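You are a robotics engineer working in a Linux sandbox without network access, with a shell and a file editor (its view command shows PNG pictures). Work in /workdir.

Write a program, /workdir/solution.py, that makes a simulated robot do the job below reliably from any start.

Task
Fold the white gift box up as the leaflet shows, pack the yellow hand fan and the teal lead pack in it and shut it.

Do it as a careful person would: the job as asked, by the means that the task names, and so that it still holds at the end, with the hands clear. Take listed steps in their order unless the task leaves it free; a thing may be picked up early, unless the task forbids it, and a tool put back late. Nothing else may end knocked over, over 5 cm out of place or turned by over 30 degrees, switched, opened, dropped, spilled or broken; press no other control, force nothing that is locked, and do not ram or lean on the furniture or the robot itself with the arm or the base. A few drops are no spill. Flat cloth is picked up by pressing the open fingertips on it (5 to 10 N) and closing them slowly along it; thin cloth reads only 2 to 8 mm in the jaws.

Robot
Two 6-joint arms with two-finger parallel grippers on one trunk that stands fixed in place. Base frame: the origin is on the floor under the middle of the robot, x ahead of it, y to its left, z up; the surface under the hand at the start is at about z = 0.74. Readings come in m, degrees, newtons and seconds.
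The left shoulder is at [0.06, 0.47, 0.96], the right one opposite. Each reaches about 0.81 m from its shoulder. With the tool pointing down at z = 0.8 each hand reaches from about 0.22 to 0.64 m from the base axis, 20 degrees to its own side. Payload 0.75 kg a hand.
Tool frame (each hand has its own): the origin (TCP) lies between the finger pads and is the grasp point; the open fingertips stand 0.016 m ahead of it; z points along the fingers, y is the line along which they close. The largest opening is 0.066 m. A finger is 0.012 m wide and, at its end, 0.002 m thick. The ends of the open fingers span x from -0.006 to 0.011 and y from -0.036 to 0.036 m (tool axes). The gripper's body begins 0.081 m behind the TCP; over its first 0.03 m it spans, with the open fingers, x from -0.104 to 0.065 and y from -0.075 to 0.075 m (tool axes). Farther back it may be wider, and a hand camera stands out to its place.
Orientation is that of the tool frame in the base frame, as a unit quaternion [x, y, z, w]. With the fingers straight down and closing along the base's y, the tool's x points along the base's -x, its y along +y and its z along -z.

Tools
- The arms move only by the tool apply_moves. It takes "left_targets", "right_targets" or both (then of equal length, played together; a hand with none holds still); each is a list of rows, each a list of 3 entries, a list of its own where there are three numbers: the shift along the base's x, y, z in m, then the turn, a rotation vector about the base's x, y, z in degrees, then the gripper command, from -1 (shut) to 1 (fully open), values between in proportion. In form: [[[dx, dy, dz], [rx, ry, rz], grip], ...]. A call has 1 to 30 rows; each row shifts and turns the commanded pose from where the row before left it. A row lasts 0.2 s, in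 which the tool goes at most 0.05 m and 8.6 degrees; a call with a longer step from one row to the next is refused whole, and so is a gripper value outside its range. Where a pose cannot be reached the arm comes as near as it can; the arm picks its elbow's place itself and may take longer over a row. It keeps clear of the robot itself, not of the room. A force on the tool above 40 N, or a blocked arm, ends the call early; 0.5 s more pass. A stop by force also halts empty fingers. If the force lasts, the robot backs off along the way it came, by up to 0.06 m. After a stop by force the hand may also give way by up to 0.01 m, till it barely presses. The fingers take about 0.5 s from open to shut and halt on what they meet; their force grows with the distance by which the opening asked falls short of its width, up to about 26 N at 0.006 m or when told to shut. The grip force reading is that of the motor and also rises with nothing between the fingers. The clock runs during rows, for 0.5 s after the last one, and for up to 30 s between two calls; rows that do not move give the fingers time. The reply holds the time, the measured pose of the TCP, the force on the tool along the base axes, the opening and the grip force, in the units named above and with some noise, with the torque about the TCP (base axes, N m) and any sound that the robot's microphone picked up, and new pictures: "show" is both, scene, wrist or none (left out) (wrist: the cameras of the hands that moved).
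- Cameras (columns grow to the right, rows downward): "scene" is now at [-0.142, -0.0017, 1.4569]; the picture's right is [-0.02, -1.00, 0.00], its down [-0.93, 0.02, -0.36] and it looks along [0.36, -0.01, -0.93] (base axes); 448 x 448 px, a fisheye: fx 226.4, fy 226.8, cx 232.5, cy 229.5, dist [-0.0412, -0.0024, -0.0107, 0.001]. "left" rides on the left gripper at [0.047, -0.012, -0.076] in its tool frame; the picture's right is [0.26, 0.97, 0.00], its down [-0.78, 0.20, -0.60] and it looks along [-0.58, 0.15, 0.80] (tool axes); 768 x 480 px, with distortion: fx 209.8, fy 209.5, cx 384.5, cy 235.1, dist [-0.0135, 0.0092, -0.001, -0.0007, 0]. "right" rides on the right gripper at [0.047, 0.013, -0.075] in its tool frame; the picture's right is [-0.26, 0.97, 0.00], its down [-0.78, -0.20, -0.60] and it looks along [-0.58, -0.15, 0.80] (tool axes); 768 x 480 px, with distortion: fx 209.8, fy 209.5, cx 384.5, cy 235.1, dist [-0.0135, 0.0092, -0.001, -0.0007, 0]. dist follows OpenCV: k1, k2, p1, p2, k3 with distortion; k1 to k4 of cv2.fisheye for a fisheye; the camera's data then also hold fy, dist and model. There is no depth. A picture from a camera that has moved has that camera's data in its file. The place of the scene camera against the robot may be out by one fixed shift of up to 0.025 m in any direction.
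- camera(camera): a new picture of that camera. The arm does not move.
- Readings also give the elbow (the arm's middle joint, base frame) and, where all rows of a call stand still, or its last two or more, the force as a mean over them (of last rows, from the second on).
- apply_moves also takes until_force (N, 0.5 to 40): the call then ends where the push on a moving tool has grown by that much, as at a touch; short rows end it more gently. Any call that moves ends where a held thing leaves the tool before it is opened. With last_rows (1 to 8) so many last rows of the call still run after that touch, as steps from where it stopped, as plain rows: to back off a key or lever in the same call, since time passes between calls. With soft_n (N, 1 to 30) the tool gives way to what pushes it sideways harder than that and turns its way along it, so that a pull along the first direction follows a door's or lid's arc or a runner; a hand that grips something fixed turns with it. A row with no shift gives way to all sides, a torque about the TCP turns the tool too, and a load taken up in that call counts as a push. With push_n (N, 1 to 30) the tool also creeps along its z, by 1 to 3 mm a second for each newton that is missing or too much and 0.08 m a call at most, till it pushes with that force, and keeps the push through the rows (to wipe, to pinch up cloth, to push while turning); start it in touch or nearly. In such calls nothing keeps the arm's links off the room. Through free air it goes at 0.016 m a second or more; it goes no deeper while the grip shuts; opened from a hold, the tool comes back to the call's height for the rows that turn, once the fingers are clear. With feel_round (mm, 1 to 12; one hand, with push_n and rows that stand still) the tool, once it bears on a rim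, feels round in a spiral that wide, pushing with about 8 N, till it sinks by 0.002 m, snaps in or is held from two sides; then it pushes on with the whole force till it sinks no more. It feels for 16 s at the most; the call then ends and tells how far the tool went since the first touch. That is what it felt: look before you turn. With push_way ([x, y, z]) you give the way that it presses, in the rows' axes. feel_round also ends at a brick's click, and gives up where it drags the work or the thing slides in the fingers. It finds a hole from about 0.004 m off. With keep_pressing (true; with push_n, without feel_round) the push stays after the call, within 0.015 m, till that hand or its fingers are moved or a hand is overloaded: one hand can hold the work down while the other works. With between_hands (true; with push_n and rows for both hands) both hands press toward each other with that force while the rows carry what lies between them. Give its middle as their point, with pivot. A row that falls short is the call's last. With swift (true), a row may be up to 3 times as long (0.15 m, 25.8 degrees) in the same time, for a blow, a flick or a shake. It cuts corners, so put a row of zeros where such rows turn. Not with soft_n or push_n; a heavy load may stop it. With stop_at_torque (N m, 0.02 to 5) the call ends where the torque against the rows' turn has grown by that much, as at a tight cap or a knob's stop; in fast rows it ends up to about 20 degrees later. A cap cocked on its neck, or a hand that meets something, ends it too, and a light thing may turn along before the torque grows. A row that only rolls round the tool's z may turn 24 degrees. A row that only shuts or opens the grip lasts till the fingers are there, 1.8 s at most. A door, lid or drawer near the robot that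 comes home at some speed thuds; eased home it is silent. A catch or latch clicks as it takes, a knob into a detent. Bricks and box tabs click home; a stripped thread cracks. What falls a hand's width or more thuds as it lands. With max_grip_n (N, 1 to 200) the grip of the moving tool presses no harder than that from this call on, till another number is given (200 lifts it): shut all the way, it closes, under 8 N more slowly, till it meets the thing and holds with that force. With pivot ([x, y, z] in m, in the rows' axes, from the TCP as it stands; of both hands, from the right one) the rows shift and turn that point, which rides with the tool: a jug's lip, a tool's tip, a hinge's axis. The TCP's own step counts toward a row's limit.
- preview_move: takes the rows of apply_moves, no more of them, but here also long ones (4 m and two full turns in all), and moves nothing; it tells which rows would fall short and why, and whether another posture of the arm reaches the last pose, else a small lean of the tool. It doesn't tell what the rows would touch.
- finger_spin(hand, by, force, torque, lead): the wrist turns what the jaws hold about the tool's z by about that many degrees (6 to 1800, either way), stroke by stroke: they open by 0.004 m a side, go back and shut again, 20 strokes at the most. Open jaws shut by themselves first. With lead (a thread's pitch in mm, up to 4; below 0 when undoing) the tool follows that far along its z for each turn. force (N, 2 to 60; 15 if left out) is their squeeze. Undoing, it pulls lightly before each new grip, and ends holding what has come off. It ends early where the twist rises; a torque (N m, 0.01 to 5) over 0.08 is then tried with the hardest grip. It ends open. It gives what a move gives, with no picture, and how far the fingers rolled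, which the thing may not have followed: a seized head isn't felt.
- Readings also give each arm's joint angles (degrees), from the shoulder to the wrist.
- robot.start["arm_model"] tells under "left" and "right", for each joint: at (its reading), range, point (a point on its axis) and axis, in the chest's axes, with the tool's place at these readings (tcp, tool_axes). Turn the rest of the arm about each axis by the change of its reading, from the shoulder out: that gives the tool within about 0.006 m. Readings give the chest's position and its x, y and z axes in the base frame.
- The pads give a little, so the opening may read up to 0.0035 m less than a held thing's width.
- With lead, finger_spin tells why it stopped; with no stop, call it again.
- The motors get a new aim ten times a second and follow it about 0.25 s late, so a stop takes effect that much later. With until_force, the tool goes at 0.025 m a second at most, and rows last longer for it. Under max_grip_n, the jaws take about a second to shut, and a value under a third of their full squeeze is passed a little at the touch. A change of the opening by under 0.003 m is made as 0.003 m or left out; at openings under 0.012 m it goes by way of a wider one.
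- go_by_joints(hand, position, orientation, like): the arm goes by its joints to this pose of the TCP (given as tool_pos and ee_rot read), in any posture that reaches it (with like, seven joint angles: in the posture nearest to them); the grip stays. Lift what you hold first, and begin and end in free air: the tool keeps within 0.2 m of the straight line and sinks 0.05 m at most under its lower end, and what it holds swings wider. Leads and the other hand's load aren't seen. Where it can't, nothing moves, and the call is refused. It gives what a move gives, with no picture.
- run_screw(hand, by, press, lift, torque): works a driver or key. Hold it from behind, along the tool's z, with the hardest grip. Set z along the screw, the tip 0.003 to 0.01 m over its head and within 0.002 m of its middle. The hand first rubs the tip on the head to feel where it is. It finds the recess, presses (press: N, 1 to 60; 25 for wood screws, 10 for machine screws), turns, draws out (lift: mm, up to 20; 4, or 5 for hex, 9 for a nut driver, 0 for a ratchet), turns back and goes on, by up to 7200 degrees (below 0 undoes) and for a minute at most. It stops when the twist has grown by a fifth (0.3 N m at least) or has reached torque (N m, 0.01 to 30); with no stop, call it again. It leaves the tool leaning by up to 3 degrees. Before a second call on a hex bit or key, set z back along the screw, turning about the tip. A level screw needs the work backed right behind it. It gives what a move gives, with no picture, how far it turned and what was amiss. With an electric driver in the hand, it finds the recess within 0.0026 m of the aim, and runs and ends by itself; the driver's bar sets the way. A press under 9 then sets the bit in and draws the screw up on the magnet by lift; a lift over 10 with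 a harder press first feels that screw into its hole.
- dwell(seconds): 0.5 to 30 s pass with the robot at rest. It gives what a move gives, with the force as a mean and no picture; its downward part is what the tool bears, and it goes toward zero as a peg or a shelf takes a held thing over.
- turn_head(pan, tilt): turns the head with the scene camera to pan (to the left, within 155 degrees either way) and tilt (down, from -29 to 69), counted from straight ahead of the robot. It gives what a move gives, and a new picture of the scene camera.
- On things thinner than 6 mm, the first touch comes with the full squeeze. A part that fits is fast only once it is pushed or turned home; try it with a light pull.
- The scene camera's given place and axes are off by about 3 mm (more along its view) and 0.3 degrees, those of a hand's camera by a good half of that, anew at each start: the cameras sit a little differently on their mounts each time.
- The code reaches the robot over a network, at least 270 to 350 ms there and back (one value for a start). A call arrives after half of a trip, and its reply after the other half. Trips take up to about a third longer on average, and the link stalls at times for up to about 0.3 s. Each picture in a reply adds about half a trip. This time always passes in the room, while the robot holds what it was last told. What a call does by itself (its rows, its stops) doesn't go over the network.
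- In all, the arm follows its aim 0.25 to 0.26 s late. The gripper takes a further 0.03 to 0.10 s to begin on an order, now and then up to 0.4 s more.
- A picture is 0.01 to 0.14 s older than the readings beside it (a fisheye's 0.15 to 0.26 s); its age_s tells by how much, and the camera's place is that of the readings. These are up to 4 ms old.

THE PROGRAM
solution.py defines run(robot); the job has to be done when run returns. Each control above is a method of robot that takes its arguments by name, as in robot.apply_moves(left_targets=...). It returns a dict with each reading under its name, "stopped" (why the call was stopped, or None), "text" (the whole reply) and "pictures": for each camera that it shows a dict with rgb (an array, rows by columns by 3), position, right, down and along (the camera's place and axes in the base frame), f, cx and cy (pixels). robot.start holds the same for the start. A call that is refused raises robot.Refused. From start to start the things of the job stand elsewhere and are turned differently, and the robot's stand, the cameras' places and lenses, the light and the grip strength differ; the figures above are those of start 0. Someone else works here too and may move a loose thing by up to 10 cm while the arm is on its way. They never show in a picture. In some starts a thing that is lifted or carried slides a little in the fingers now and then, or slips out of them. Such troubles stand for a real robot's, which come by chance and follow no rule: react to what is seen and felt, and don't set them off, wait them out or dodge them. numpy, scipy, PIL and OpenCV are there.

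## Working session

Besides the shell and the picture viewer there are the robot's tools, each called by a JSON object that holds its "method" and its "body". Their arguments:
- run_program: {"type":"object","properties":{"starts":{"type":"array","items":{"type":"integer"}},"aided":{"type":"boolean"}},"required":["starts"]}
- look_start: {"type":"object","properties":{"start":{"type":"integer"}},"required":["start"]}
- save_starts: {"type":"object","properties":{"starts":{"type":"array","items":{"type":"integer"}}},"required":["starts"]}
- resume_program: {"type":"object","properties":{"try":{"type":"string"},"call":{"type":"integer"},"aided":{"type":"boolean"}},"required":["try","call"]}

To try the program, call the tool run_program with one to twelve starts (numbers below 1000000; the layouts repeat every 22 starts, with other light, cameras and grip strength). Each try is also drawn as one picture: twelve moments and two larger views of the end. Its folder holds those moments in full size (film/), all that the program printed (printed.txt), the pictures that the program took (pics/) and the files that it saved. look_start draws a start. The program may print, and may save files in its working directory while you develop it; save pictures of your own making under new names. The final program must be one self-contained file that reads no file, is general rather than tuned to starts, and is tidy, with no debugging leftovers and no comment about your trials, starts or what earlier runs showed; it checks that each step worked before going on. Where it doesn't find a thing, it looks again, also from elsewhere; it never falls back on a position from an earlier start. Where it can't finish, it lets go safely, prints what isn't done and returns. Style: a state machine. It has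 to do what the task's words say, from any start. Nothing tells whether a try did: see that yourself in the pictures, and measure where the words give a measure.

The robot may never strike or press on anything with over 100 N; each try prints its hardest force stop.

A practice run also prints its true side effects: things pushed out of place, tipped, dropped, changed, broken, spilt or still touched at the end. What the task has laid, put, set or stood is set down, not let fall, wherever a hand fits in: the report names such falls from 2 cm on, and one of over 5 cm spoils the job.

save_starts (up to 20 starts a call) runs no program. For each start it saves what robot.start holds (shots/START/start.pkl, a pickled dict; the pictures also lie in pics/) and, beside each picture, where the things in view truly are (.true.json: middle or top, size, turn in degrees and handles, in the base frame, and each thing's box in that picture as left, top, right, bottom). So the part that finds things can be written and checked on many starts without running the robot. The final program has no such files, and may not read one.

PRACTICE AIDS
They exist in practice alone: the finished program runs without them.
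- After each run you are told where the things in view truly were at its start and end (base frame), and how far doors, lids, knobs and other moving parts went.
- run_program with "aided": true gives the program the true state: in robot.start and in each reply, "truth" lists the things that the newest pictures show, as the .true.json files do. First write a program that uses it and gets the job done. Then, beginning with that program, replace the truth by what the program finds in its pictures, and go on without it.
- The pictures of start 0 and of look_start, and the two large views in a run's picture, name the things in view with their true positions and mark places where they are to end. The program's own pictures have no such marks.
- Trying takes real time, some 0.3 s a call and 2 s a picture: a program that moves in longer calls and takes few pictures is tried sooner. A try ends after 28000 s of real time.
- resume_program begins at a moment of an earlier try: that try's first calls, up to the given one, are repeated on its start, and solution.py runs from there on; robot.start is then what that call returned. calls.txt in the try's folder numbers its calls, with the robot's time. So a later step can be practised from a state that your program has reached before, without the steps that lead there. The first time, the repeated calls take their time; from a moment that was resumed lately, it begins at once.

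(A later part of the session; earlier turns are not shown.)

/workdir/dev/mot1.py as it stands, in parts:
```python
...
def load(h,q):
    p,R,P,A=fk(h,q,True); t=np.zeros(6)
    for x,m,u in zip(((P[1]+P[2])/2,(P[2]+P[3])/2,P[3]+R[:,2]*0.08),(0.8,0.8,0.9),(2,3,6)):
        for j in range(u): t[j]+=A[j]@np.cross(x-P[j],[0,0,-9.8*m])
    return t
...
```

```bash
cd /workdir/dev; cat p3_see.py
```

```text
# ---------------------------------------------------------------- seeing

def is_mat(c):
    return (c[..., 1] > 1.3 * c[..., 0] + 3) & (c[..., 1] > 1.02 * c[..., 2]) & (c[..., 0] < 95)


def is_card(c, white):
    return (c[..., 0] > 0.78 * c[..., 1]) & (c[..., 2] > 0.68 * c[..., 1]) & (c[..., 1] > 0.36 * white)


class View:
    """One picture, with the camera's pose as it was read and as it is reckoned to be."""

    def __init__(self, name, reply):
        picture = reply['pictures'][name]
        self.name, self.lens = name, picture
        self.rgb = cv2.GaussianBlur(np.asarray(picture['rgb'], np.float32), (0, 0), 0.7)
        u, _, v = np.linalg.svd(np.array([picture['right'], picture['down'], picture['along']]).T)
        self.read = (np.array(picture['position']) * 1000, u @ v)
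        self.at, self.axes = self.read
        self.joints = joint_readings(reply, name) if name in HANDS else None
        self.slack = np.zeros(6)
        self.white = 170.0

    def corrected(self, error):
        """The camera's pose, given the errors of the joints' zeros and of its mount."""
        at, axes = self.read
        if self.joints is None:
            return at + error[:3], to_matrix(error[3:]) @ axes
        p0, R0 = forward(self.name, self.joints)
        p, R = forward(self.name, self.joints + error[:6])
        return p + R @ ((at - p0) @ R0 + error[6:9]), R @ to_matrix(error[9:]) @ R0.T @ axes

    def locate(self, error):
        at, axes = self.corrected(error)
        self.at, self.axes = at + self.slack[:3], to_matrix(self.slack[3:]) @ axes

    def pixels(self, points):
        return self.through_lens((np.asarray(points) - self.at) @ self.axes)

    def through_lens(self, q):
        d = self.lens['dist']
        if self.lens['model'] == 'fisheye':
            r = np.hypot(q[..., 0], q[..., 1]) + 1e-9
            angle = np.arctan2(r, q[..., 2])
            k = angle * np.polyval([d[3], d[2], d[1], d[0], 1], angle ** 2) / r
            x, y = q[..., 0] * k, q[..., 1] * k
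        else:
            depth = np.maximum(q[..., 2], 0.01)
            a, b = q[..., 0] / depth, q[..., 1] / depth
            r2 = np.minimum(a * a + b * b, 9)
            k = np.polyval([d[4], d[1], d[0], 1], r2)
            x = a * k + 2 * d[2] * a * b + d[3] * (r2 + 2 * a * a)
            y = b * k + d[2] * (r2 + 2 * b * b) + 2 * d[3] * a * b
        return np.stack([self.lens['cx'] + self.lens['f'] * x, self.lens['cy'] + self.lens['fy'] * y], -1)

    def colours(self, pixels):
        pixels = np.clip(pixels, -50, 2000).astype(np.float32)
        return cv2.remap(self.rgb, pixels[..., 0], pixels[..., 1], cv2.INTER_LINEAR)

    def from_above(self, xs, ys, height):
        x, y = np.meshgrid(xs, ys, indexing='ij')
        return self.colours(self.pixels(np.stack([x, y, np.full_like(x, TABLE + height)], -1)))


def joint_readings(reply, hand):
    return np.array(reply[hand + '_joint angles'])[[0, 1, 3, 4, 5, 6]]


def find_blank(view):
    """Rough place of the flat blank in a picture of the scene camera, or None."""
    step, reach = 4.0, 85
    xs, ys = np.arange(-200, 1000, step), np.arange(-700, 700, step)
    top = view.from_above(xs, ys, CARD)
    mat = is_mat(top)
    card = is_card(top, 170) & (cv2.blur(mat.astype(np.float32), (61, 61)) > 0.03)
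    evidence = card.astype(np.float32) - mat
    best = (0.45, None)
    for yaw in range(-180, 180, 3):
        shape = np.zeros((2 * reach + 1, 2 * reach + 1), np.uint8)
        for *_, outline in PANELS.values():
            cv2.fillPoly(shape, [np.round((outline @ rot_z(yaw)[:2, :2].T)[:, ::-1] / step + reach).astype(np.int32)], 1)
        pattern = 2.0 * shape - cv2.dilate(shape, np.ones((13, 13)))
        score = cv2.matchTemplate(evidence, pattern.astype(np.float32), cv2.TM_CCORR) / np.abs(pattern).sum()
        i, j = np.unravel_index(score.argmax(), score.shape)
        if score[i, j] > best[0]:
            best = (score[i, j], Box([xs[i + reach], ys[j + reach], yaw]))
    return best[1]


def fingertip_pixels(views):
    """The near corners of the two open fingertips, from several pictures of one hand's camera."""
    view = views[0]
    lightest = np.max([v.rgb[..., 1] for v in views], axis=0)
    found = []
    for s in (1, -1):
        guess = np.round(fingertip_guess(view, s, np.zeros(12))).astype(int)
        patch = lightest[guess[1] - 16:guess[1] + 17, guess[0] - 16:guess[0] + 17]
        patch = cv2.resize(patch, None, fx=4, fy=4, interpolation=cv2.INTER_LINEAR)
        dark, light = np.percentile(patch, (4, 70))
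        v, u = np.nonzero(patch < (dark + light) / 2)
        outward = (-0.7 * s, -0.7) if s * SIDE[view.name] < 0 else (-0.25 * s, -0.97)
        k = np.argmax(u * outward[0] + v * outward[1])
        clear = light > 2.2 * dark and 4 < u[k] < 128 and 4 < v[k] < 128
        found.append(guess - 16 + (np.array([u[k], v[k]]) + 0.5) / 4 - 0.5 if clear else None)
    return found


def fingertip_guess(view, s, error):
    p, R = forward(view.name, view.joints + error[:6])
    at, axes = view.corrected(error)
    return view.through_lens((p + R @ [8.5, 33.0 * s, 16.0] - at) @ axes)


def model_edges(view, frames):
    """The edge samples in view: their numbers, places, pixels, pixel normals, and whether card lies behind."""
    R = np.array([frames[name][0] for name in NAMES])[EDGE_PANEL]
    at = np.einsum('nij,nj->ni', R, EDGE_AT) + np.array([frames[name][1] for name in NAMES])[EDGE_PANEL]
    out, face = np.einsum('nij,nj->ni', R, EDGE_OUT), R[:, :, 2]
    facing = (face * unit(view.at - at)).sum(1)
    at = at + face * np.sign(facing)[:, None] * CARD / 2
    pixel = view.pixels(at)
    along = unit(view.pixels(at + np.cross(face, out)) - pixel)
    normal = view.pixels(at + out) - pixel
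    normal = unit(normal - along * (normal * along).sum(1)[:, None])
    height, width = view.rgb.shape[:2]
    distance = np.linalg.norm(at - view.at, axis=1)
    seen = ((np.abs(facing) > 0.12) & ((at - view.at) @ view.axes[:, 2] > 0.3 * distance)
            & (pixel > 4).all(1) & (pixel < [width - 5, height - 5]).all(1))
    k = np.nonzero(seen)[0]
    aside = unit(out[k] - unit(at[k] - view.at) * (out[k] * unit(at[k] - view.at)).sum(1)[:, None]) * 3
    hidden = first_hit(frames, view.at, at[k]) < 1 - 8 / distance[k]
    behind = first_hit(frames, view.at, at[k] + aside) < np.inf
    k, behind = k[~hidden], behind[~hidden]
    return k, at[k], pixel[k], normal[k], behind


def match_edges(view, frames, reach):
    """For each edge sample, where the picture shows the edge: number, place, normal and miss in pixels."""
    k, at, pixel, normal, behind = model_edges(view, frames)
    k, at, pixel, normal = k[~behind], at[~behind], pixel[~behind], normal[~behind]
    if not len(k):
        return k, at, normal, np.zeros(0)
    steps = np.arange(-reach - 4, reach + 4.1, 0.5)
    profile = view.colours(pixel[:, None] + steps[:, None] * normal[:, None])
    drop = profile[:, 6:-10, 0] - profile[:, 10:-6, 0]
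    drop *= is_card(profile[:, :-16], view.white) & is_mat(profile[:, 16:])
    rows, best = np.arange(len(k)), drop.argmax(1)
    good = (drop[rows, best] > 15) & (best > 0) & (best < drop.shape[1] - 1)
    best = np.clip(best, 1, drop.shape[1] - 2)
    a, b, c = drop[rows, best - 1], drop[rows, best], drop[rows, best + 1]
    miss = steps[8:-8][best] + 0.25 * (a - c) / np.minimum(a - 2 * b + c, -1e-6) * ((a > 0) & (c > 0))
    return k[good], at[good], normal[good], miss[good]


class Sight:
    """Fits the box model to pictures, and learns on the way how far the arms and cameras are out."""

    PRIOR = {'left': [1.5, 1.5, 1.5, 3, 3, 3, 2, 2, 2, 0.25, 0.25, 0.25], 'scene': [15, 15, 15, 0.3, 0.3, 0.3]}
    PRIOR['right'] = PRIOR['left']
    SLACK = np.array([0.7, 0.7, 0.7, 0.12, 0.12, 0.12])

    def __init__(self):
        self.error = {name: np.zeros(len(prior)) for name, prior in self.PRIOR.items()}
        self.fingertips = {}

    def _camera_slope(self, view):
        """How the camera's pose changes with each error."""
        error = self.error[view.name]
        at, axes = view.corrected(error)
        moved = [view.corrected(error + 0.01 * e) for e in np.eye(len(error))]
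        return np.array([np.r_[a - at, to_vector(R @ axes.T)] for a, R in moved]).T / 0.01

    def _fingertip_rows(self, hand):
        view, found = self.fingertips[hand]
        error = self.error[hand]
        for s, pixel in zip((1, -1), found):
            if pixel is not None:
                guess = fingertip_guess(view, s, error)
                yield np.array([fingertip_guess(view, s, error + 0.01 * e) - guess for e in np.eye(12)]).T / 0.01, pixel - guess

    def fit(self, views, box, reaches, place_doubt=(30, 30, 10), fold_doubt=None, learn=False):
        """Moves box onto the pictures. Gives the edge points that agree, per panel."""
        start, fold_doubt = box.copy(), fold_doubt or {}
        names = list(self.PRIOR) if learn else []
        doubt = [place_doubt, [fold_doubt.get(name, 0.01) for name in FOLDS]]
        doubt += [self.PRIOR[name] for name in names] + [self.SLACK] * len(views)
        ends = np.cumsum([len(d) for d in doubt])
        span = [slice(end - len(d), end) for end, d in zip(ends, doubt)]
        weight = 1 / np.concatenate(doubt) ** 2
        for reach in reaches:
            off = [box.place - start.place, [box.folds[name] - start.folds[name] for name in FOLDS]]
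            off = np.concatenate(off + [self.error[name] for name in names] + [v.slack for v in views])
            frames, slopes, misses, panels = box.frames(), [], [], []
            for view, own in zip(views, span[-len(views):]):
                view.locate(self.error[view.name])
                k, at, normal, miss = match_edges(view, frames, reach)
                pixel = view.pixels(at)
                shift = np.stack([((view.pixels(at + 0.1 * e) - pixel) * normal).sum(1) / 0.1 for e in np.eye(3)], 1)

                def turn(centre):
                    return np.radians(np.cross(at - centre, shift))

                slope = np.zeros((len(k), len(off)))
                slope[:, :3] = np.c_[shift[:, :2], turn(box.point(0, 0, 0))[:, 2]]
                for j, name in enumerate(FOLDS):
                    R, t = frames[name]
                    axis = R @ np.cross(PANELS[name][2], UP)
                    slope[:, 3 + j] = turn(R @ PANELS[name][1] + t) @ axis * CARRIES[EDGE_PANEL[k], j]
                slope[:, own] = -np.c_[shift, turn(view.at)]
                if learn:
                    slope[:, span[2 + names.index(view.name)]] = slope[:, own] @ self._camera_slope(view)
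                slopes.append(slope), misses.append(miss), panels.append(EDGE_PANEL[k])
            slope, miss, panels = np.vstack(slopes), np.concatenate(misses), np.concatenate(panels)
            fixed, pull = np.diag(weight), -weight * off
            for hand in self.fingertips if learn else ():
                block = span[2 + names.index(hand)]
                for rows, gap in self._fingertip_rows(hand):
                    fixed[block, block] += rows.T @ rows / 0.7 ** 2
                    pull[block] += rows.T @ gap / 0.7 ** 2
            step = np.zeros(len(off))
            for scale in np.geomspace(reach, max(reach / 8, 0.6), 6):
                trust = 1 / (1 + ((miss - slope @ step) / scale) ** 2) ** 2
                step = np.linalg.solve(fixed + (slope.T * trust) @ slope, pull + slope.T @ (trust * miss))
            box.place += step[:3]
            for name, change in zip(FOLDS, step[span[1]]):
                box.folds[name] += change
            for name, block in zip(names, span[2:]):
                self.error[name] = self.error[name] + step[block]
            for view, own in zip(views, span[-len(views):]):
                view.slack = view.slack + step[own]
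        for view in views:
            view.locate(self.error[view.name])
        agree = panels[np.abs(miss - slope @ step) < 1.2]
        return {name: int((agree == i).sum()) for i, name in enumerate(NAMES)}
```

```bash
cd /workdir/dev; cat p4_move.py dbg.py
```

```text
# ---------------------------------------------------------------- moving

class Trouble(Exception):
    """A step did not go as it should."""


class Pose:
    """Middle of the fingertips, tool axes, opening of the jaws, and the force that the tips are to exert."""

    def __init__(self, tip, axes, gap=0.0, force=(0, 0, 0)):
        self.tip, self.axes, self.gap, self.force = np.array(tip, float), axes, gap, np.array(force, float)

    def but(self, by=(0, 0, 0), **changes):
        pose = Pose(**{**vars(self), **changes})
        pose.tip = pose.tip + by
        return pose

    def toward(self, goal, share):
        turn = to_matrix(to_vector(goal.axes @ self.axes.T) * share)
        return Pose(self.tip + (goal.tip - self.tip) * share, turn @ self.axes,
                    self.gap + (goal.gap - self.gap) * share, self.force + (goal.force - self.force) * share)

    def joints(self, hand, near):
        return inverse(hand, self.tip - self.axes @ TIP, self.axes, near)


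def levers(hand, q):
    """Torque about each joint (N m) for each newton at the fingertips."""
    elbow, wrist, R, axes = chain(hand, q)
    tip = wrist + R @ (TIP + [0, 0, WRIST])
    return np.cross(axes, tip - np.array([shoulder(hand)] * 2 + [elbow] + [wrist] * 3)) / 1000


class Arms:
    """Moves the fingertips to true poses, allowing for the soft joints and the errors of their readings."""

    STIFFNESS = np.radians([43, 265, 227, 10, 37, 10])      # N m a degree
    FRICTION = np.array([0.1, 4.6, 1.3, 0.04, 0.15, 0.04])  # N m

    def __init__(self, robot):
        self.robot, self.reply, self.sight = robot, robot.start, Sight()
        self.aim, self.goal, self.lean = {}, {}, {}
        self.trim = {hand: np.zeros(6) for hand in HANDS}
        for hand in HANDS:
            self.take_over(hand, self.gap(hand))

    def call(self, control, **arguments):
        reply = getattr(self.robot, control)(**arguments)
        self.reply = {**self.reply, 'pictures': {}, **reply}
        return self.reply

    def read_pose(self, hand):
        return np.array(self.reply[hand + '_tool_pos']) * 1000, Rotation.from_quat(self.reply[hand + '_ee_rot']).as_matrix()

    def offsets(self, hand):
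        return self.sight.error[hand][:6]

    def joints(self, hand):
        q = joint_readings(self.reply, hand)
        exact = inverse(hand, *self.read_pose(hand), q)
        return (q if exact is None or np.abs(exact - q).max() > 2 else exact) + self.offsets(hand)

    def gap(self, hand):
        return self.reply[hand + '_width'] * 1000

    def pose(self, hand):
        p, R = forward(hand, self.joints(hand))
        return Pose(p + R @ TIP, R, self.gap(hand))

    def felt(self, hand):
        """The force that the fingertips exert, from how far the joints have given way."""
        q = self.joints(hand) - self.offsets(hand)
        aim = inverse(hand, *self.aim[hand], q)
        torque = (aim - self.trim[hand] - motor_aim(hand, q, self.lean[hand])) * self.STIFFNESS
        return np.linalg.lstsq(levers(hand, q) / self.FRICTION[:, None], torque / self.FRICTION, rcond=None)[0]

    def take_over(self, hand, gap):
        self.aim[hand], self.goal[hand], self.lean[hand] = self.read_pose(hand), self.pose(hand).but(gap=gap), np.zeros(6)

    def jump(self, hand, pose):
        """Goes to a pose in free air by the joints."""
        q = pose.joints(hand, [60, 20, 90, 0, 60, 60])
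        p, R = forward(hand, q - self.offsets(hand))
        self.call('go_by_joints', hand=hand, position=(p / 1000).tolist(), orientation=Rotation.from_matrix(R).as_quat().tolist())
        self.take_over(hand, self.goal[hand].gap)
        self.aim[hand] = (p, R)

    def _row(self, hand, pose, q):
        """The row that takes the aim on to pose, and the joints there."""
        after = pose.joints(hand, q)
        if after is None:
            raise Trouble(f'the {hand} hand cannot reach {pose.tip.round()}')
        self.lean[hand] = np.clip(self.lean[hand] + (after - q) / 0.04, -1, 1)
        aim = motor_aim(hand, after - self.offsets(hand), self.lean[hand]) + self.trim[hand]
        p, R = forward(hand, aim + levers(hand, after) @ pose.force / self.STIFFNESS)
        shift, turn = p - self.aim[hand][0], to_vector(R @ self.aim[hand][1].T)
        share = min(1, 49 / (np.linalg.norm(shift) + 1e-9), 8.5 / (np.linalg.norm(turn) + 1e-9))
        self.aim[hand] = (self.aim[hand][0] + shift * share, to_matrix(turn * share) @ self.aim[hand][1])
        return [(shift * share / 1000).tolist(), (turn * share).tolist(), float(np.clip(pose.gap / 33 - 1, -1, 1))], after

    def move(self, paths, step=30, turn=7, rest=0, show='none', **options):
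        """Takes each hand in paths through its poses, by at most step mm and turn degrees in 0.2 s."""
        paths = {hand: path if isinstance(path, list) else [path] for hand, path in paths.items()}
        rows = {hand: [] for hand in paths}
        q = {hand: self.goal[hand].joints(hand, self.joints(hand)) for hand in paths}
        for i in range(max(map(len, paths.values()))):
            legs = {hand: (self.goal[hand], path[min(i, len(path) - 1)]) for hand, path in paths.items()}
            count = 1 + int(max(max(np.linalg.norm(b.tip - a.tip) / step, np.linalg.norm(b.force - a.force) / 4,
                                    np.linalg.norm(to_vector(b.axes @ a.axes.T)) / turn) for a, b in legs.values()) - 1e-6)
            for hand, (a, b) in legs.items():
                for k in range(1, count + 1):
                    row, q[hand] = self._row(hand, a.toward(b, k / count), q[hand])
                    rows[hand].append(row)
                self.goal[hand] = b
        for hand in paths:
            rows[hand] += [[[0, 0, 0], [0, 0, 0], rows[hand][-1][2]]] * rest
        total = len(rows[hand])
        for first in range(0, total, 30):
            targets = {hand + '_targets': rows[hand][first:first + 30] for hand in paths}
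            self.call('apply_moves', show=show if first + 30 >= total else 'none', **targets, **options)
            if self.reply['stopped'] or 'out of reach' in self.reply['text']:
                for hand in paths:
                    self.take_over(hand, self.goal[hand].gap)
                return False
        return True

    def settle(self, *hands):
        """In free air: learns what the joints fall short by, and makes up for it from now on."""
        for hand in hands:
            q = self.joints(hand)
            self.trim[hand] = self.trim[hand] + 0.7 * (self.goal[hand].joints(hand, q) - q)

    def view(self, camera):
        if camera not in self.reply['pictures']:
            self.call('camera', camera=camera)
        view = View(camera, self.reply)
        view.locate(self.sight.error[camera])
        return view


import pickle,time,traceback
np.set_printoptions(precision=1,suppress=True,linewidth=200)
def short(n): return n if ' ' not in n else ''.join(w[0] for w in n.split())
TN={'back wall':'back','front wall':'front','lid':'lid','tuck flap':'flap'}
for _h in HANDS:
    for a,b in(('front ear','front ear'),('back ear','back ear'),('lid wing','wing'),('outer wall','outer'),('wall top','top'),('inner wall','inner')): TN[_h+' '+a]=_h+' '+b
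class Dbg(Arms):
    def __init__(s,robot):
        s.n0=0; s.log=[]; s.tag=''; s.quiet=False; s.tf={}; s.tb=None; s.last=None; s.tt={}
        Arms.__init__(s,robot); s.t0=time.time(); s.truth(robot.start)
    def truth(s,r):
        for t in r.get('truth') or []:
            n=t['name'].replace('white gift box','').strip(); s.tt[n]=t
            if 'now' in t: s.tf[TN.get(n,n)]=t['now']
            if n=='': s.tb=(round(t['centre'][0]*1000),round(t['centre'][1]*1000),t['yaw']+90,t.get('tilt'))
    def tstr(s): return '%s %s'%(s.tb,' '.join('%s=%.0f'%(short(n),v) for n,v in sorted(s.tf.items()) if abs(v)>0.6))
    def call(s,control,**a):
        r=Arms.call(s,control,**a); s.truth(r)
        s.log.append(dict(tag=s.tag,control=control,r=r,goal={h:vars(g) for h,g in s.goal.items()},error=dict(s.sight.error),tf=dict(s.tf),tb=s.tb,n=s.n0+len(s.log)+1,gauge=getattr(s,'gauge',0),state=pickle.dumps(s.state())))
        snd=[l for l in r['text'].split('\n') if 'sound' in l or 'click' in l or 'hear' in l or 'reach' in l]
        if snd or r['stopped']: print('  !!',r['stopped'],snd)
        return r
    def move(s,paths,tag=None,**k):
        if tag is not None: s.tag=tag
        ok=Arms.move(s,paths,**k)
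        if not s.quiet:
            for h in paths:
                p=s.pose(h); b=getattr(s,'box',None); B=b.axes if b else np.eye(3)
                print('#%d'%(s.n0+len(s.log)),s.tag,h[0],'t',s.reply['time_s'],'p',b.local(p.tip) if b else p.tip,'e',(p.tip-s.goal[h].tip)@B,'felt',s.felt(h)@B,'F',np.round(np.array(s.reply[h+'_ft_force'])@B).astype(int),'w%.1f'%p.gap)
        if s.tb and s.tstr()!=s.last and not getattr(s,'mute',0): s.last=s.tstr(); print('    T',s.n0+len(s.log),s.tag,s.last)
        return ok
    def state(s):
        d={k:getattr(s,k,None) for k in('aim','lean','trim','tf','tb','gauge')}
        d.update(goal={h:vars(g) for h,g in s.goal.items()},error=s.sight.error,box=vars(s.box) if hasattr(s,'box') else None); return d
    def restore(s,blob,n):
        import base64
        d=pickle.loads(base64.b64decode(blob)); s.n0=n
        for k in('aim','lean','trim','tf','tb','gauge'): setattr(s,k,d[k])
        s.goal={h:Pose(**g) for h,g in d['goal'].items()}; s.sight.error=d['error']; s.box=Box(**d['box'])
    def done(s):
        pickle.dump(s.log,open('log.pkl','wb')); print('real',time.time()-s.t0)
def run(robot):
    m=Dbg(robot)
    if 'STATE' in globals(): m.restore(*STATE)
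    try: body(m)
    except Exception: print(traceback.format_exc())
    finally: m.done()
```

```bash
cd /workdir/dev; cat x0.py x4.py x5.py
```

```text
def down(hand,lean_in=0,lean_out=0,spin=0):
    s=SIDE[hand]
    return rot_x(-s*lean_in)@rot_y(-lean_out)@rot_z(-s*spin)@tool_axes(-UP,np.array([0,1.,0]))
def lean(inward=0,ahead=0): return rot_x(-inward)@rot_y(-ahead)@-UP
def at(box,hand,point,along,closing=(0,1,0),gap=0,finger=0,force=(0,0,0)):
    M=box.axes*[1,SIDE[hand],1]; R=tool_axes(M@along,M@np.array(closing,float)*SIDE[hand])
    return Pose(box.point(0,0,0)+M@point-R[:,1]*SIDE[hand]*finger*gap/2,R,gap,M@force)
def survey(m):
    for h in HANDS: m.jump(h,Pose([330,SIDE[h]*330,960],down(h,0,0,45),66))
    m.call('turn_head',pan=0,tilt=62)
    sv=m.view('scene'); box=find_blank(sv); V=[sv]; m.quiet=True
    y0=np.clip(box.place[1],-60,60)
    for x,y,z,a,b,c in((330,200,900,0,0,80),(420,130,880,35,20,40),(380,130,860,10,-10,0),(310,130,850,30,0,50)):
        m.move({h:Pose([x,y0+SIDE[h]*y,z],down(h,a,b,c),66) for h in HANDS},rest=1,show='wrist')
        V+=[m.view(h) for h in HANDS]
    for h in HANDS: vs=[v for v in V if v.name==h]; m.sight.fingertips[h]=(vs[0],fingertip_pixels(vs))
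    n=m.sight.fit(V,box,(40,30,20,12,6,3,3),learn=True)
    for h in HANDS: m.goal[h]=m.pose(h).but(gap=66)
    print('box',box.place,sum(n.values())); m.quiet=False; m.box=box; m.gauge=box.place-m.tb[:3]
    return box
def follow(m):
    d=np.array(m.tb[:3])+m.gauge-m.box.place
    if np.abs(d).max()>1.5: m.box.place+=d
def above(m,h,z=120): g=m.goal[h]; return g.but(tip=[*g.tip[:2],max(g.tip[2],TABLE+z)],force=(0,0,0))
def folded(box,hand,**folds):
    b=box.copy()
    for k,v in folds.items(): k=k.replace('_',' '); b.folds[k if k in b.folds else hand+' '+k]=v
    return b
def on(box,hand,panel,point,along,closing,gap=0,finger=0,force=(0,0,0)):
    R,t=box.frames()[panel if panel in PANELS else hand+' '+panel]; M=R*[1,SIDE[hand],1]
    A=tool_axes(M@along,M@np.array(closing,float)*SIDE[hand])
    return Pose(t+M@point-A[:,1]*SIDE[hand]*finger*gap/2,A,gap,(box.axes*[1,SIDE[hand],1])@force)
def spring(length,a): return np.sign(a)*1.9*length/1000*np.radians(min(abs(a),0.41*abs(a)+7.7))
def press(m,h,x,y,N,along,closing=(0,1,0),gap=0):
    P=at(m.box,h,[x,y,CARD+1.5],along,closing,gap); q=m.quiet; m.quiet=True
    m.move({h:[above(m,h),P.but([0,0,110]),P.but([0,0,8])]},tag='hold'); m.settle(h)
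    m.move({h:[P,P.but(force=[0,0,-N])]},step=4); m.quiet=q
def unpress(m,h,by=(0,0,110),**k):
    g=m.pose(h).but(gap=m.goal[h].gap); m.move({h:[g,g.but([0,0,15]),g.but(m.box.axes@(np.array(by)*[1,SIDE[h],1]))]},tag='leave',**k)
def scoop(m,h,hinge,out,L,angle,N,tilt=6,closing=None,side=0,leave=True):
    b=m.box; o=np.array(out,float); H=np.array([*hinge,0.]); c=o if closing is None else np.array(closing,float)
    def A(d,z,f=0): return at(b,h,H+o*d+UP*z,rot_x(-side)@(-o*sin(tilt)-UP*cos(tilt)),c,66,np.sign(c@o),-f*o)
    P=A(L+3.5,0); q=m.quiet; m.quiet=True
    m.move({h:[above(m,h),P.but([0,0,110]),P.but([0,0,8])]},tag='app'); m.settle(h)
    m.move({h:[P,P.but(force=[0,0,-5])]},step=4,tag='land')
    H=H+UP*(m.pose(h).tip[2]-P.tip[2]); m.quiet=q
    P=A(L,0,N); path=[P.but(force=P.force-UP*f) for f in(5,3,1)]+[A(np.sqrt(L*L-z*z),z,N) for z in(0,2,4,7,11,16,22,30)]
    m.move({h:path},step=9,tag='rise',rest=1,show='wrist')
    m.move({h:A(L*cos(angle)-(L*sin(angle)-30)*sin(tilt),30,N*.6)},step=8,tag='plough',rest=1)
    if leave: m.move({h:[A(L*.5,40),A(L*.5,75),A(L*.8,95)]},step=15,tag='release',rest=1)
def look(m,hands,doubt={},place=(30,30,10),reaches=(25,15,8,4,3)):
    V=[m.view(h) for h in hands]; n=m.sight.fit(V,m.box,reaches,place,doubt)
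    print('seen',m.box.place-m.gauge,'true',m.tb,sum(n.values()),{k:round(m.box.folds[k]) for k in doubt})
def zfold(m,h='right',x1=None,x2=375):
    b=m.box; o=OTHER[h]
    press(m,o,30,10,16,lean(28,8))
    scoop(m,h,(190,110),(0,1,0),65.5,85,N=2.6); follow(m)
    def G(a,lid,gap=0,w=45,out=0,psi=15,C=0,load=.75,B=None):
        d=np.array([-sin(psi),-cos(psi),0]); N=load*(spring(232,a)-spring(220,lid-a))/0.075
        B=folded(B or b,h,back=a,lid=lid-a,wing=w); m.shape=B
        return on(B,h,'wing',np.array([180,134,0])-d*out,d,(0,0,-1),gap,0,N*np.array([-sin(a),0,cos(a)])-C*np.array([cos(a),0,sin(a)]))
    m.move({h:[G(0,0,24,out=75),G(0,0,24)]},step=15,tag='in',show='wrist')
    m.move({h:[G(0,0,0)]},tag='pinch',rest=2)
    unpress(m,o,(0,60,120))
    T=np.array([x1 or b.place[0]+25,0,0])
    m.move({h:[G(0,0,B=Box(b.place+(T-b.place)*t)) for t in np.linspace(0,1,5)],o:at(Box(T),o,[30,140,130],lean(20,0),(.6,1,0),66)},step=10,turn=3,tag='carry',rest=1,show='wrist')
    b.place[:]=T; b.folds[h+' wing']=45; look(m,HANDS)
    press(m,o,-15,0,16,lean(20,12))
    for a,l,C in((20,15,0),(45,28,1),(70,35,3),(95,37,6),(108,38,9)): m.move({h:G(a,l,C=C)},step=8,turn=4,tag='z%d'%a,rest=1)
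    unpress(m,o,(-20,40,110)); m.move({o:m.goal[o].but([-10,SIDE[o]*210,40],gap=66)},show='wrist')
    for a,l,C in((130,45,7),(148,50,4),(163,50,2)): m.move({h:G(a,l,C=C)},step=8,turn=4,tag='z%d'%a,rest=1)
    m.move({h:[G(140,43,C=3,load=.5),G(115,36,C=3,load=.25),G(88,28,load=0)]},step=10,tag='back',rest=1)
    b.place[:]=x2,0,0
    m.move({h:G(88,28,load=0)},step=10,tag='carry',rest=1)
    m.move({h:[G(88,28,40,load=0),G(88,28,40,load=0,out=80)]},step=15,tag='release',rest=3,show='both')
    b.folds.update(back=88,lid=-59); look(m,HANDS,{'back':5,'lid':8,h+' wing':10,'left back ear':20,'right back ear':20})
def side(m,h='left'):
    b=m.box; press(m,OTHER[h],0,15,15,lean(26,0))
    scoop(m,h,(0,198),(0,1,0),73.5,85,N=3.5); follow(m)
    def G(o,i,gap=0,r=50,tool=None,finger=0,off=0,force=(0,0,0),t=None):
        t=(o+i)/2 if t is None else t; p=np.array([0,118.2+75.1*cos(o)+4.7*cos(t)+r*cos(i)+off*sin(i),.75+75.1*sin(o)+4.7*sin(t)+r*sin(i)-off*cos(i)]); a=i if tool is None else tool
        m.shape=folded(b,h,outer=o,top=t-o,inner=i-t)
        return at(b,h,p,[0,-cos(a),-sin(a)],[0,sin(a),-cos(a)],gap,finger,force)
    m.move({h:[G(0,42,36,r=110),G(0,42,36)]},step=15,tag='in',show='wrist')
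    m.move({h:G(0,42)},tag='pinch',rest=3)
    if m.gap(h)<.4 and hasattr(m,'log'): return
    for o,i in((20,55),(50,75),(90,100)): m.move({h:G(o,i)},step=10,turn=4,tag='lift%d'%o,rest=1)
    m.move({h:[G(65,92),G(42,82)]},step=10,turn=4,tag='ease',rest=1)
    m.move({h:[G(42,82,30),G(42,82,30,r=95),G(42,82,66,r=95,tool=45,finger=-1,off=40),G(42,82,66,r=48,tool=45,finger=-1,off=30)]},step=15,tag='regrip',rest=2,show='both')
    for o,i,t,g in((62,122,48,66),(78,160,55,66),(85,185,62,64),(88,205,72,58),(89,228,84,44),(90,250,89,25),(90,263,90,13),(90,270,90,7)):
        m.move({h:G(o,i,g,r=48 if i<200 else 44,tool=t,finger=-1,off=1)},step=8,turn=4,tag='roll%d'%i,rest=2,show='both')
    m.move({h:m.goal[h].but(gap=4)},tag='squeeze',rest=3,show='both')
    m.move({h:[m.goal[h].but(gap=50),m.goal[h].but([0,0,80],gap=50)]},step=10,tag='release',rest=8,show='both')
def body(m):
    b=survey(m)
    {341:zfold,259:zfold,287:side}[m.tb[0]](m)
def lift(m,h,hinge,out,L,a1,N,tilt,fast,name):
    b=m.box; o=np.array(out,float); H=np.array([*hinge,0.]); c=o
    def A(a,r,f=0): return at(b,h,H+o*r*cos(a)+UP*r*sin(a),-o*sin(tilt)-UP*cos(tilt),c,66,1,f*(-o*cos(a)-UP*sin(a)))
    P=A(0,L+3.5)
    m.move({h:[above(m,h),P.but([0,0,110]),P.but([0,0,8])]},tag='app'); m.settle(h)
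    m.move({h:[P,P.but(force=[0,0,-5])]},step=4,tag='land')
    H=H+UP*(m.pose(h).tip[2]-P.tip[2])
    P=A(0,L,N); path=[P.but(force=P.force-UP*f) for f in(5,2.5)]+[A(a,L,N) for a in([0,3]+list(np.arange(3+fast,a1,fast))+[a1])]
    m.move({h:path},step=30,tag='rise',show='wrist')
    g=lambda:' '.join('%.0f'%m.tf.get(h+' '+n,-99) for n in name); s=g(); e=(m.pose(h).tip-m.goal[h].tip)@b.axes*[1,SIDE[h],1]; f=m.felt(h)@b.axes
    m.move({h:[A(a1,L),A(a1,L+25)]},step=8,tag='release',rest=1,show='wrist')
    print(h,name[-1],'end',s,'rest',g(),'e',e,'felt',f,m.tb)
def body(m):
    b=survey(m); m.quiet=m.mute=True
    N,tilt,fast={312:(3.5,5,3.5),287:(3.5,5,12),296:(3.5,-3,12),286:(5,12,12)}[m.tb[0]]; print(N,tilt,fast)
    for h in HANDS:
        o=OTHER[h]; m.move({h:above(m,h).but([0,SIDE[h]*100,30])}); press(m,o,30,10,16,lean(26,0))
        lift(m,h,(0,198),(0,1,0),73.5,70,N,tilt,fast,['outer','top','inner']); follow(m)
        lift(m,h,(190,110),(0,1,0),65.5,70,N*.85,tilt,fast,['wing']); follow(m)
        unpress(m,o,(0,150,130))
```

View /workdir/start0/pics/000_scene.png

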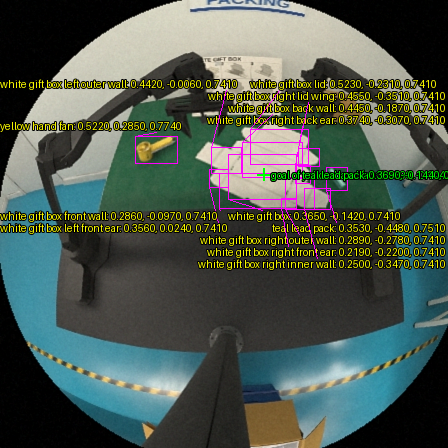

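```bash
cd /workdir; cat dev/dry.py dev/viewer.py dev/t2.py dev/sheet.py dev/state.py dev/ov.py mk; ls runs | tail -20; ls shots/0 shots/0/pics; python3 -c "
import json
for t in json.load(open('shots/0/pics/000_scene.true.json')): print(t)
" | cut -c1-420
```

```text
"""dry.py x,y,yaw file.py func eyes : kinematic dry run, reports reach and clearance, draws the end pose of each move"""
import sys,os
exec(open(os.path.dirname(os.path.abspath(__file__))+'/viewer.py').read().split("if __name__")[0])
np.set_printoptions(precision=1,suppress=True,linewidth=200)
class Dry:
    def __init__(s,place):
        s.box=Box(place); s.gauge=np.zeros(3); s.tb=place; s.tf=dict.fromkeys(FOLDS,20.); s.quiet=False; s.ims=[]; s.tag=''; s.t=0; s.n=0; s.eyes=''; s.only=None
        s.goal={h:Pose([330,SIDE[h]*330,960],tool_axes(-UP,np.array([0,1.,0])),66) for h in HANDS}; s.q={h:s.goal[h].joints(h,np.array([50,30,90,0,60,50])) for h in HANDS}
        s.reply={'text':'','stopped':None}
    def pose(s,h): return s.goal[h]
    def settle(s,*a): pass
    def gap(s,h): return s.goal[h].gap
    def felt(s,h): return s.goal[h].force
    def call(s,*a,**k): pass
    def view(s,h): return None
    class sight:
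        fit=lambda *a,**k:{}
    def move(s,paths,step=30,turn=7,rest=0,tag=None,**k):
        s.tag=tag or s.tag; s.n+=1; W={}
        paths={h:p if isinstance(p,list) else [p] for h,p in paths.items()}
        for i in range(max(map(len,paths.values()))):
            legs={h:(s.goal[h],p[min(i,len(p)-1)]) for h,p in paths.items()}
            n=1+int(max(max(np.linalg.norm(b.tip-a.tip)/step,np.linalg.norm(to_vector(b.axes@a.axes.T))/turn) for a,b in legs.values())); s.t+=n*.2
            for j in range(1,n+1):
                for h,(a,b) in legs.items():
                    s.goal[h]=a.toward(b,j/n); q=s.goal[h].joints(h,s.q[h])
                    if q is None: W[h+' UNREACH']=s.goal[h].tip; continue
                    if (q<JOINT_MIN).any() or (q>JOINT_MAX).any(): W[h+' LIMIT']=q
                    if abs(q[4])<12: W[h+' singular']=q
                    if q[2]<32: W[h+' stretched']=q
                    s.q[h]=q
                if j==n or j%3==0:
                    S={h:hand_solids(s.goal[h],h) for h in HANDS}
                    hits=[('L'+a,'R'+b,d) for a,b,d in near(S['left'],S['right'],15)]
                    for h in paths: hits+=[(h[0]+a,b,d) for a,b,d in near(S[h],ROOM,10) if not(a[0]=='f' and b=='table' and (S[h][a][4:,2].min()>744))]
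                    for a,b,d in hits: W[a+'/'+b]=min(W.get(a+'/'+b,99),d)
        s.t+=0.9+rest*.2
        B=box_solids(getattr(s,'shape',s.box))
        for h in HANDS:
            for a,b,d in near(hand_solids(s.goal[h],h),B,4):
                if a[0]!='f' or a=='fore' or (d<.01 and os.environ.get('F')): W[h[0]+a+'/'+b]=d
        if W: print(s.n,s.tag,W)
        if s.only is None or s.n in s.only: s.ims+=[draw(getattr(s,"shape",s.box),s.goal,s.box.axes@EYES[e],text='%d %s'%(s.n,s.tag),size=(260,240),scale=.6) for e in s.eyes]
        return True
if __name__=='__main__':
    m=Dry(list(map(float,sys.argv[1].split(','))))
    for f in sys.argv[2].split(','): exec(open(f'{D}/{f}').read())
    m.eyes=sys.argv[4] if len(sys.argv)>4 else ''
    if len(sys.argv)>5: m.only=list(map(int,sys.argv[5:]))
    eval(sys.argv[3]+'(m)'); print('time',m.t)
    if m.ims: sheet(m.ims,5 if len(m.eyes)==1 else 4)
import os,pickle,sys
D=os.path.dirname(os.path.abspath(__file__))
if 'Pose' not in globals():
    for f in('p1_arm','p2_box','p3_see','p4_move'): exec(open(f'{D}/{f}.py').read())
from scipy.spatial import ConvexHull
def cub(x,y,z): return np.array([[a,b,c] for a in x for b in y for c in z],float)
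def parts(gap):
    P={}
    for s in(1,-1):
        P['f%+d'%s]=np.vstack([cub((-3.5,8.5),(0,2),(16,)),cub((-32,32),(5,26),(-50,)),cub((-25,25),(5,22),(-78,))])*[1,s,1]+[0,s*gap/2,0]
    P['rail']=cub((-33,28),(-75,75),(-78,-101)); P['cam']=cub((28,65),(-25,25),(-72,-95)); P['d405']=cub((-104,-33),(-22,22),(-88,-135)); P['body']=cub((-30,30),(-30,30),(-101,-200))
    return P
def hand_solids(pose,hand=None):
    p=pose.tip-pose.axes@TIP; S={k:v@pose.axes.T+p for k,v in parts(pose.gap).items()}
    if hand:
        q=pose.joints(hand,np.array([50,30,90,0,60,0]))
        if q is not None:
            e,w,R,ax=chain(hand,q); c=cub((-25,25),(-25,25),(-25,25)); S['fore']=np.vstack([c+e,c+w])
    return S
def box_solids(box):
    return {n:np.vstack([np.c_[PANELS[n][3],np.full(len(PANELS[n][3]),z)] for z in(-.75,.75)])@R.T+t for n,(R,t) in box.frames().items()}
def dist(A,B):
    """GJK-like (Frank-Wolfe) distance between convex point sets; 0 when they overlap"""
    x=A.mean(0)-B.mean(0); S=[]
    from scipy.optimize import nnls
    for i in range(30):
        s=A[np.argmin(A@x)]-B[np.argmax(B@x)]
        if x@x-x@s<1e-2*max(np.linalg.norm(x),1e-3): break
        S.append(s); M=np.array(S).T; w,_=nnls(np.vstack([M,np.full(len(S),1e4)]),np.r_[0,0,0,1e4]); x=M@w/w.sum(); S=[a for a,b in zip(S,w) if b>0]
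        if x@x<1e-4: return 0.
    return float(np.linalg.norm(x))
def near(A,B,lim=6):
    out=[]
    for a,P in A.items():
        for b,Q in B.items():
            if ((P.min(0)-Q.max(0)>lim)|(Q.min(0)-P.max(0)>lim)).any(): continue
            d=dist(P,Q)
            if d<lim: out.append((a,b,round(d,1)))
    return out
ROOM={'table':cub((100,800),(-700,700),(700,740)),'plate':cub((-100,180),(-600,600),(810,830))}
def draw(box,poses,eye,centre=None,size=(330,300),scale=0.8,text=''):
    eye=unit(eye); r=unit(np.cross(UP if abs(eye[2])<.99 else [1,0,0],eye)); u=np.cross(eye,r); c=box.point(20,0,80) if centre is None else centre
    im=np.full((size[1],size[0],3),(60,110,60),np.uint8); Z=np.full(im.shape[:2],-1e9)
    S=[(v,(255,255,255) if 'ear' not in n and 'wing' not in n else (200,220,255)) for n,v in box_solids(box).items()]+[(cub((100,180),(-300,300),(810,830)),(60,60,60))]
    for h,p in poses.items(): S+=[(v,((230,120,90) if h=='left' else (90,120,230)) if k[0]=='f' and k!='fore' else (130,130,140)) for k,v in hand_solids(p,h).items()]
    for v,col in S:
        H=ConvexHull(v,qhull_options='QJ'); q=np.c_[size[0]/2+(v-c)@r*scale,size[1]/2-(v-c)@u*scale,(v-c)@eye]
        for t,e in zip(H.simplices,H.equations):
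            if e[:3]@eye<=1e-3: continue
            m=np.zeros(im.shape[:2],np.uint8); cv2.fillConvexPoly(m,np.round(q[t,:2]*8).astype(np.int32),1,shift=3); yy,xx=np.nonzero(m)
            if not len(yy): continue
            try: k=np.linalg.solve(np.c_[q[t,:2],np.ones(3)],q[t,2])
            except Exception: continue
            z=np.clip(k[0]*xx+k[1]*yy+k[2],q[t,2].min(),q[t,2].max()); ok=z>Z[yy,xx]; Z[yy[ok],xx[ok]]=z[ok]
            im[yy[ok],xx[ok]]=np.array(col)*(0.62+0.38*(e[:3]@unit(eye+0.7*u+0.4*r)))
    cv2.putText(im,text,(3,12),0,.4,(255,255,0)); return im
def sheet(ims,cols,name='/workdir/v.png'):
    ims=ims+[np.zeros_like(ims[0])]*(-len(ims)%cols)
    cv2.imwrite(name,np.vstack([np.hstack(ims[i:i+cols]) for i in range(0,len(ims),cols)])[...,::-1])
def logged(l):
    r=l['r']; P={}
    for h in HANDS:
        p,R=forward(h,joint_readings(r,h)+l['error'][h][:6]); P[h]=Pose(p+R@TIP,R,r[h+'_width']*1000)
    b=Box(np.array(l['tb'][:3],float)+l.get('gauge',0),{n:l['tf'].get(n,0) for n in FOLDS}); return b,P
EYES={'f':[-1,0,0.001],'l':[0,1,0.001],'r':[0,-1,0.001],'t':[0,0,1],'a':[-1,0.8,0.8],'b':[-1,-0.8,0.8],'c':[0.6,1,0.7],'k':[1,0,0.001]}
if __name__=='__main__':
    import glob
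    L=pickle.load(open(sorted(glob.glob(f'/workdir/runs/{sys.argv[1]}*'))[-1]+'/log.pkl','rb')); ims=[]
    for a in sys.argv[3:]:
        for i in (range(*map(int,a.split(':'))) if ':' in a else [int(a)]):
            l=[l for k,l in enumerate(L) if l.get('n',k+1)==i][0]; b,P=logged(l)
            ims+=[draw(b,P,b.axes@EYES[e],text='%d %s'%(i,l['tag'])) for e in sys.argv[2]]
    sheet(ims,4 if len(sys.argv[2])!=3 else 3)
import pickle,sys
for f in('p1_arm','p2_box','p3_see'): exec(open('dev/'+f+'.py').read())
T=[]
for st in map(int,sys.argv[1:]):
    s0=pickle.load(open(f'shots/{st}/start.pkl','rb')); v=View('scene',s0)
    xs=np.arange(850,50,-3.);ys=np.arange(700,-700,-3.)
    im=np.clip(255*(v.from_above(xs,ys,0)/255)**.7,0,255).astype(np.uint8).copy()
    for x in range(100,850,100): cv2.line(im,(0,int((850-x)/3)),(8,int((850-x)/3)),(255,0,0)); cv2.line(im,(229,int((850-x)/3)),(237,int((850-x)/3)),(255,0,0)); cv2.putText(im,str(x),(10,int((850-x)/3)+4),0,.35,(255,0,0))
    cv2.putText(im,str(st),(430,15),0,.5,(255,255,0)); T.append(im)
cv2.imwrite('v.png',np.vstack([np.hstack(T[i:i+3]) for i in range(0,len(T),3)])[...,::-1])
import sys,glob
from PIL import Image, ImageDraw
import numpy as np
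run=sorted(glob.glob('/workdir/runs/'+sys.argv[1]+'*'))[-1]; cols=int(sys.argv[2]); sc=float(sys.argv[3])
fs=[]
for a in sys.argv[4:]:
    fs+=sorted(f for f in glob.glob(f'{run}/pics/*{a}*.png'))
w,h=int(768*sc),int(480*sc)
W=Image.new('RGB',(w*cols,h*((len(fs)-1)//cols+1)))
for i,f in enumerate(fs):
    im=Image.open(f)
    if 'scene' in f: im=im.crop((112,70,352,220))
    else: im=im.rotate(180)
    im=im.resize((w,h),Image.BICUBIC); im=Image.fromarray((255*(np.array(im)/255)**0.75).astype(np.uint8))
    ImageDraw.Draw(im).text((4,4),f.split('/')[-1][:-4],fill=(255,255,0)); W.paste(im,(i%cols*w,i//cols*h))
W.save('/workdir/v.png'); print(len(fs))
import sys,pickle,glob,base64
L=pickle.load(open(sorted(glob.glob(f'/workdir/runs/{sys.argv[1]}*'))[-1]+'/log.pkl','rb'))
l=[l for l in L if l['n']==int(sys.argv[2])][0]
open('/workdir/dev/st.py','w').write('STATE=(%r,%d)\n'%(base64.b64encode(l['state']),l['n'])); print(l['tag'],l['r']['time_s'])
"""ov.py RUN n[:hand].. : wrist picture of call n with the model drawn in (gauge-corrected truth)"""
import sys,glob
exec(open('/workdir/dev/viewer.py').read().split("if __name__")[0])
L=pickle.load(open(sorted(glob.glob(f'/workdir/runs/{sys.argv[1]}*'))[-1]+'/log.pkl','rb')); ims=[]
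for a in sys.argv[2:]:
    n,_,c=a.partition(':'); l=[l for l in L if l['n']==int(n)][0]
    for h in l['r']['pictures']:
        if c and h[0]!=c[0]: continue
        v=View(h,l['r']); v.locate(l['error'][h]); st=pickle.loads(l['state']); b=Box(**st['box']) if 'own' in c or l['tb'] is None else logged(l)[0]
        im=(255*(l['r']['pictures'][h]['rgb']/255)**.75).astype(np.uint8); k=2 if 'z' not in c else 4; im=cv2.resize(im,None,fx=k,fy=k,interpolation=cv2.INTER_CUBIC)
        if 'raw' not in c:
          for p in model_edges(v,b.frames())[2]: cv2.circle(im,tuple(np.round((p+.5)*k-.5).astype(int)),1,(255,0,0),-1)
        if h=='scene': im=cv2.resize(im[70*k:270*k,72*k:392*k],(768,480))
        else:
            im=im[::-1,::-1]
            im=cv2.resize(im,(768,480),interpolation=cv2.INTER_AREA) if 'z' not in c else cv2.resize(im[130*k:370*k,192*k:576*k],(768,480),interpolation=cv2.INTER_AREA)
        im=im.copy(); cv2.putText(im,f"{n} {h} {l['tag']}",(3,14),0,.5,(255,255,0)); ims.append(im)
sheet(ims,min(2,len(ims)))
#!/bin/bash
cd /workdir/dev; cat "$@" > ../solution.py; python3 -m py_compile ../solution.py
013_start2
013_start6
014_start18
014_start2
014_start5
015_start5
016_start18
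016_start2
016_start5
017_start18
017_start5
017_start6
018_start2
019_start18
019_start5
019_start6
020_start18
020_start2
020_start21
020_start8
shots/0:
pics
start.pkl

shots/0/pics:
000_left.json
000_left.png
000_left.true.json
000_right.json
000_right.png
000_right.true.json
000_scene.json
000_scene.png
000_scene.true.json
time_s
things
```

```bash
cd /workdir; python3 -c "
import json
for t in json.load(open('shots/0/pics/000_scene.true.json'))['things']: print(t)
" | cut -c1-330; python3 dev/t2.py 0 1 4 5 6 11 14 19 20
```

```text
{'name': 'white gift box', 'centre': [0.365, -0.142, 0.741], 'size': [0.236, 0.107, 0.002], 'yaw': -119.0, 'tilt': 0, 'foot_top_z': [0.74, 0.742], 'box': [228, 154, 296, 199]}
{'name': 'yellow hand fan', 'centre': [0.522, 0.285, 0.774], 'size': [0.188, 0.06, 0.067], 'yaw': -55.0, 'tilt': 0, 'foot_top_z': [0.74, 0.807], 'box': [135, 136, 177, 163]}
{'name': 'white gift box inside', 'top': [0.369, -0.144, 0.742], 'size': [0.197, 0.081], 'yaw': -119.0}
{'name': 'teal lead pack', 'centre': [0.353, -0.448, 0.751], 'size': [0.09, 0.024, 0.022], 'yaw': 29.0, 'tilt': 0, 'foot_top_z': [0.74, 0.762], 'box': [326, 167, 347, 190]}
{'name': 'white gift box right outer wall', 'centre': [0.289, -0.278, 0.741], 'moves': 'turns', 'axis': [-0.87, 0.49, 0.0], 'pivot': [0.307, -0.245, 0.741], 'now': -0.0, 'shut_open': [90.0, 0.0], 'box': [285, 178, 314, 209]}
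{'name': 'white gift box right back ear', 'centre': [0.374, -0.307, 0.741], 'handles': [[0.362, -0.321, 0.741]], 'moves': 'turns', 'axis': [-0.87, 0.49, 0.0], 'pivot': [0.388, -0.288, 0.741], 'now': 0.0, 'shut_open': [90.0, 0.0], 'box': [295, 165, 310, 183]}
{'name': 'white gift box right wall top', 'centre': [0.269, -0.312, 0.741], 'moves': 'turns', 'axis': [-0.87, 0.49, 0.0], 'pivot': [0.27, -0.31, 0.741], 'now': 0.0, 'shut_open': [90.0, 0.0]}
{'name': 'white gift box back wall', 'centre': [0.445, -0.187, 0.741], 'moves': 'turns', 'axis': [-0.49, -0.87, 0.0], 'pivot': [0.412, -0.168, 0.741], 'now': -0.0, 'shut_open': [90.0, 0.0], 'box': [242, 142, 302, 177]}
{'name': 'white gift box left front ear', 'centre': [0.356, 0.024, 0.741], 'handles': [[0.368, 0.037, 0.741]], 'moves': 'turns', 'axis': [0.87, -0.49, 0.0], 'pivot': [0.343, 0.004, 0.741], 'now': -0.0, 'shut_open': [90.0, 0.0], 'box': [209, 169, 228, 187]}
{'name': 'white gift box right front ear', 'centre': [0.219, -0.22, 0.741], 'handles': [[0.213, -0.237, 0.741]], 'moves': 'turns', 'axis': [-0.87, 0.49, 0.0], 'pivot': [0.229, -0.198, 0.741], 'now': -0.0, 'shut_open': [90.0, 0.0], 'box': [281, 198, 296, 208]}
{'name': 'white gift box front wall', 'centre': [0.286, -0.097, 0.741], 'moves': 'turns', 'axis': [0.49, 0.87, 0.0], 'pivot': [0.319, -0.116, 0.741], 'now': -0.0, 'shut_open': [90.0, 0.0], 'box': [219, 173, 285, 208]}
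{'name': 'white gift box right inner wall', 'centre': [0.25, -0.347, 0.741], 'handles': [[0.235, -0.372, 0.741]], 'moves': 'turns', 'axis': [-0.87, 0.49, 0.0], 'pivot': [0.268, -0.314, 0.741], 'now': 0.0, 'shut_open': [90.0, 0.0], 'box': [304, 188, 330, 209]}
{'name': 'white gift box right lid wing', 'centre': [0.455, -0.351, 0.741], 'handles': [[0.448, -0.383, 0.741]], 'moves': 'turns', 'axis': [-0.87, 0.49, 0.0], 'pivot': [0.468, -0.326, 0.741], 'now': 0.0, 'shut_open': [90.0, 0.0], 'box': [298, 148, 319, 166]}
{'name': 'white gift box lid', 'centre': [0.523, -0.231, 0.741], 'moves': 'turns', 'axis': [-0.49, -0.87, 0.0], 'pivot': [0.477, -0.205, 0.741], 'now': -0.0, 'shut_open': [90.0, 0.0], 'box': [250, 129, 308, 164]}
{'name': 'white gift box left outer wall', 'centre': [0.442, -0.006, 0.741], 'moves': 'turns', 'axis': [0.87, -0.49, 0.0], 'pivot': [0.423, -0.039, 0.741], 'now': -0.0, 'shut_open': [90.0, 0.0], 'box': [211, 147, 241, 173]}
{'name': 'white gift box left wall top', 'centre': [0.462, 0.029, 0.741], 'moves': 'turns', 'axis': [0.87, -0.49, 0.0], 'pivot': [0.46, 0.026, 0.741], 'now': 0.0, 'shut_open': [90.0, 0.0]}
```

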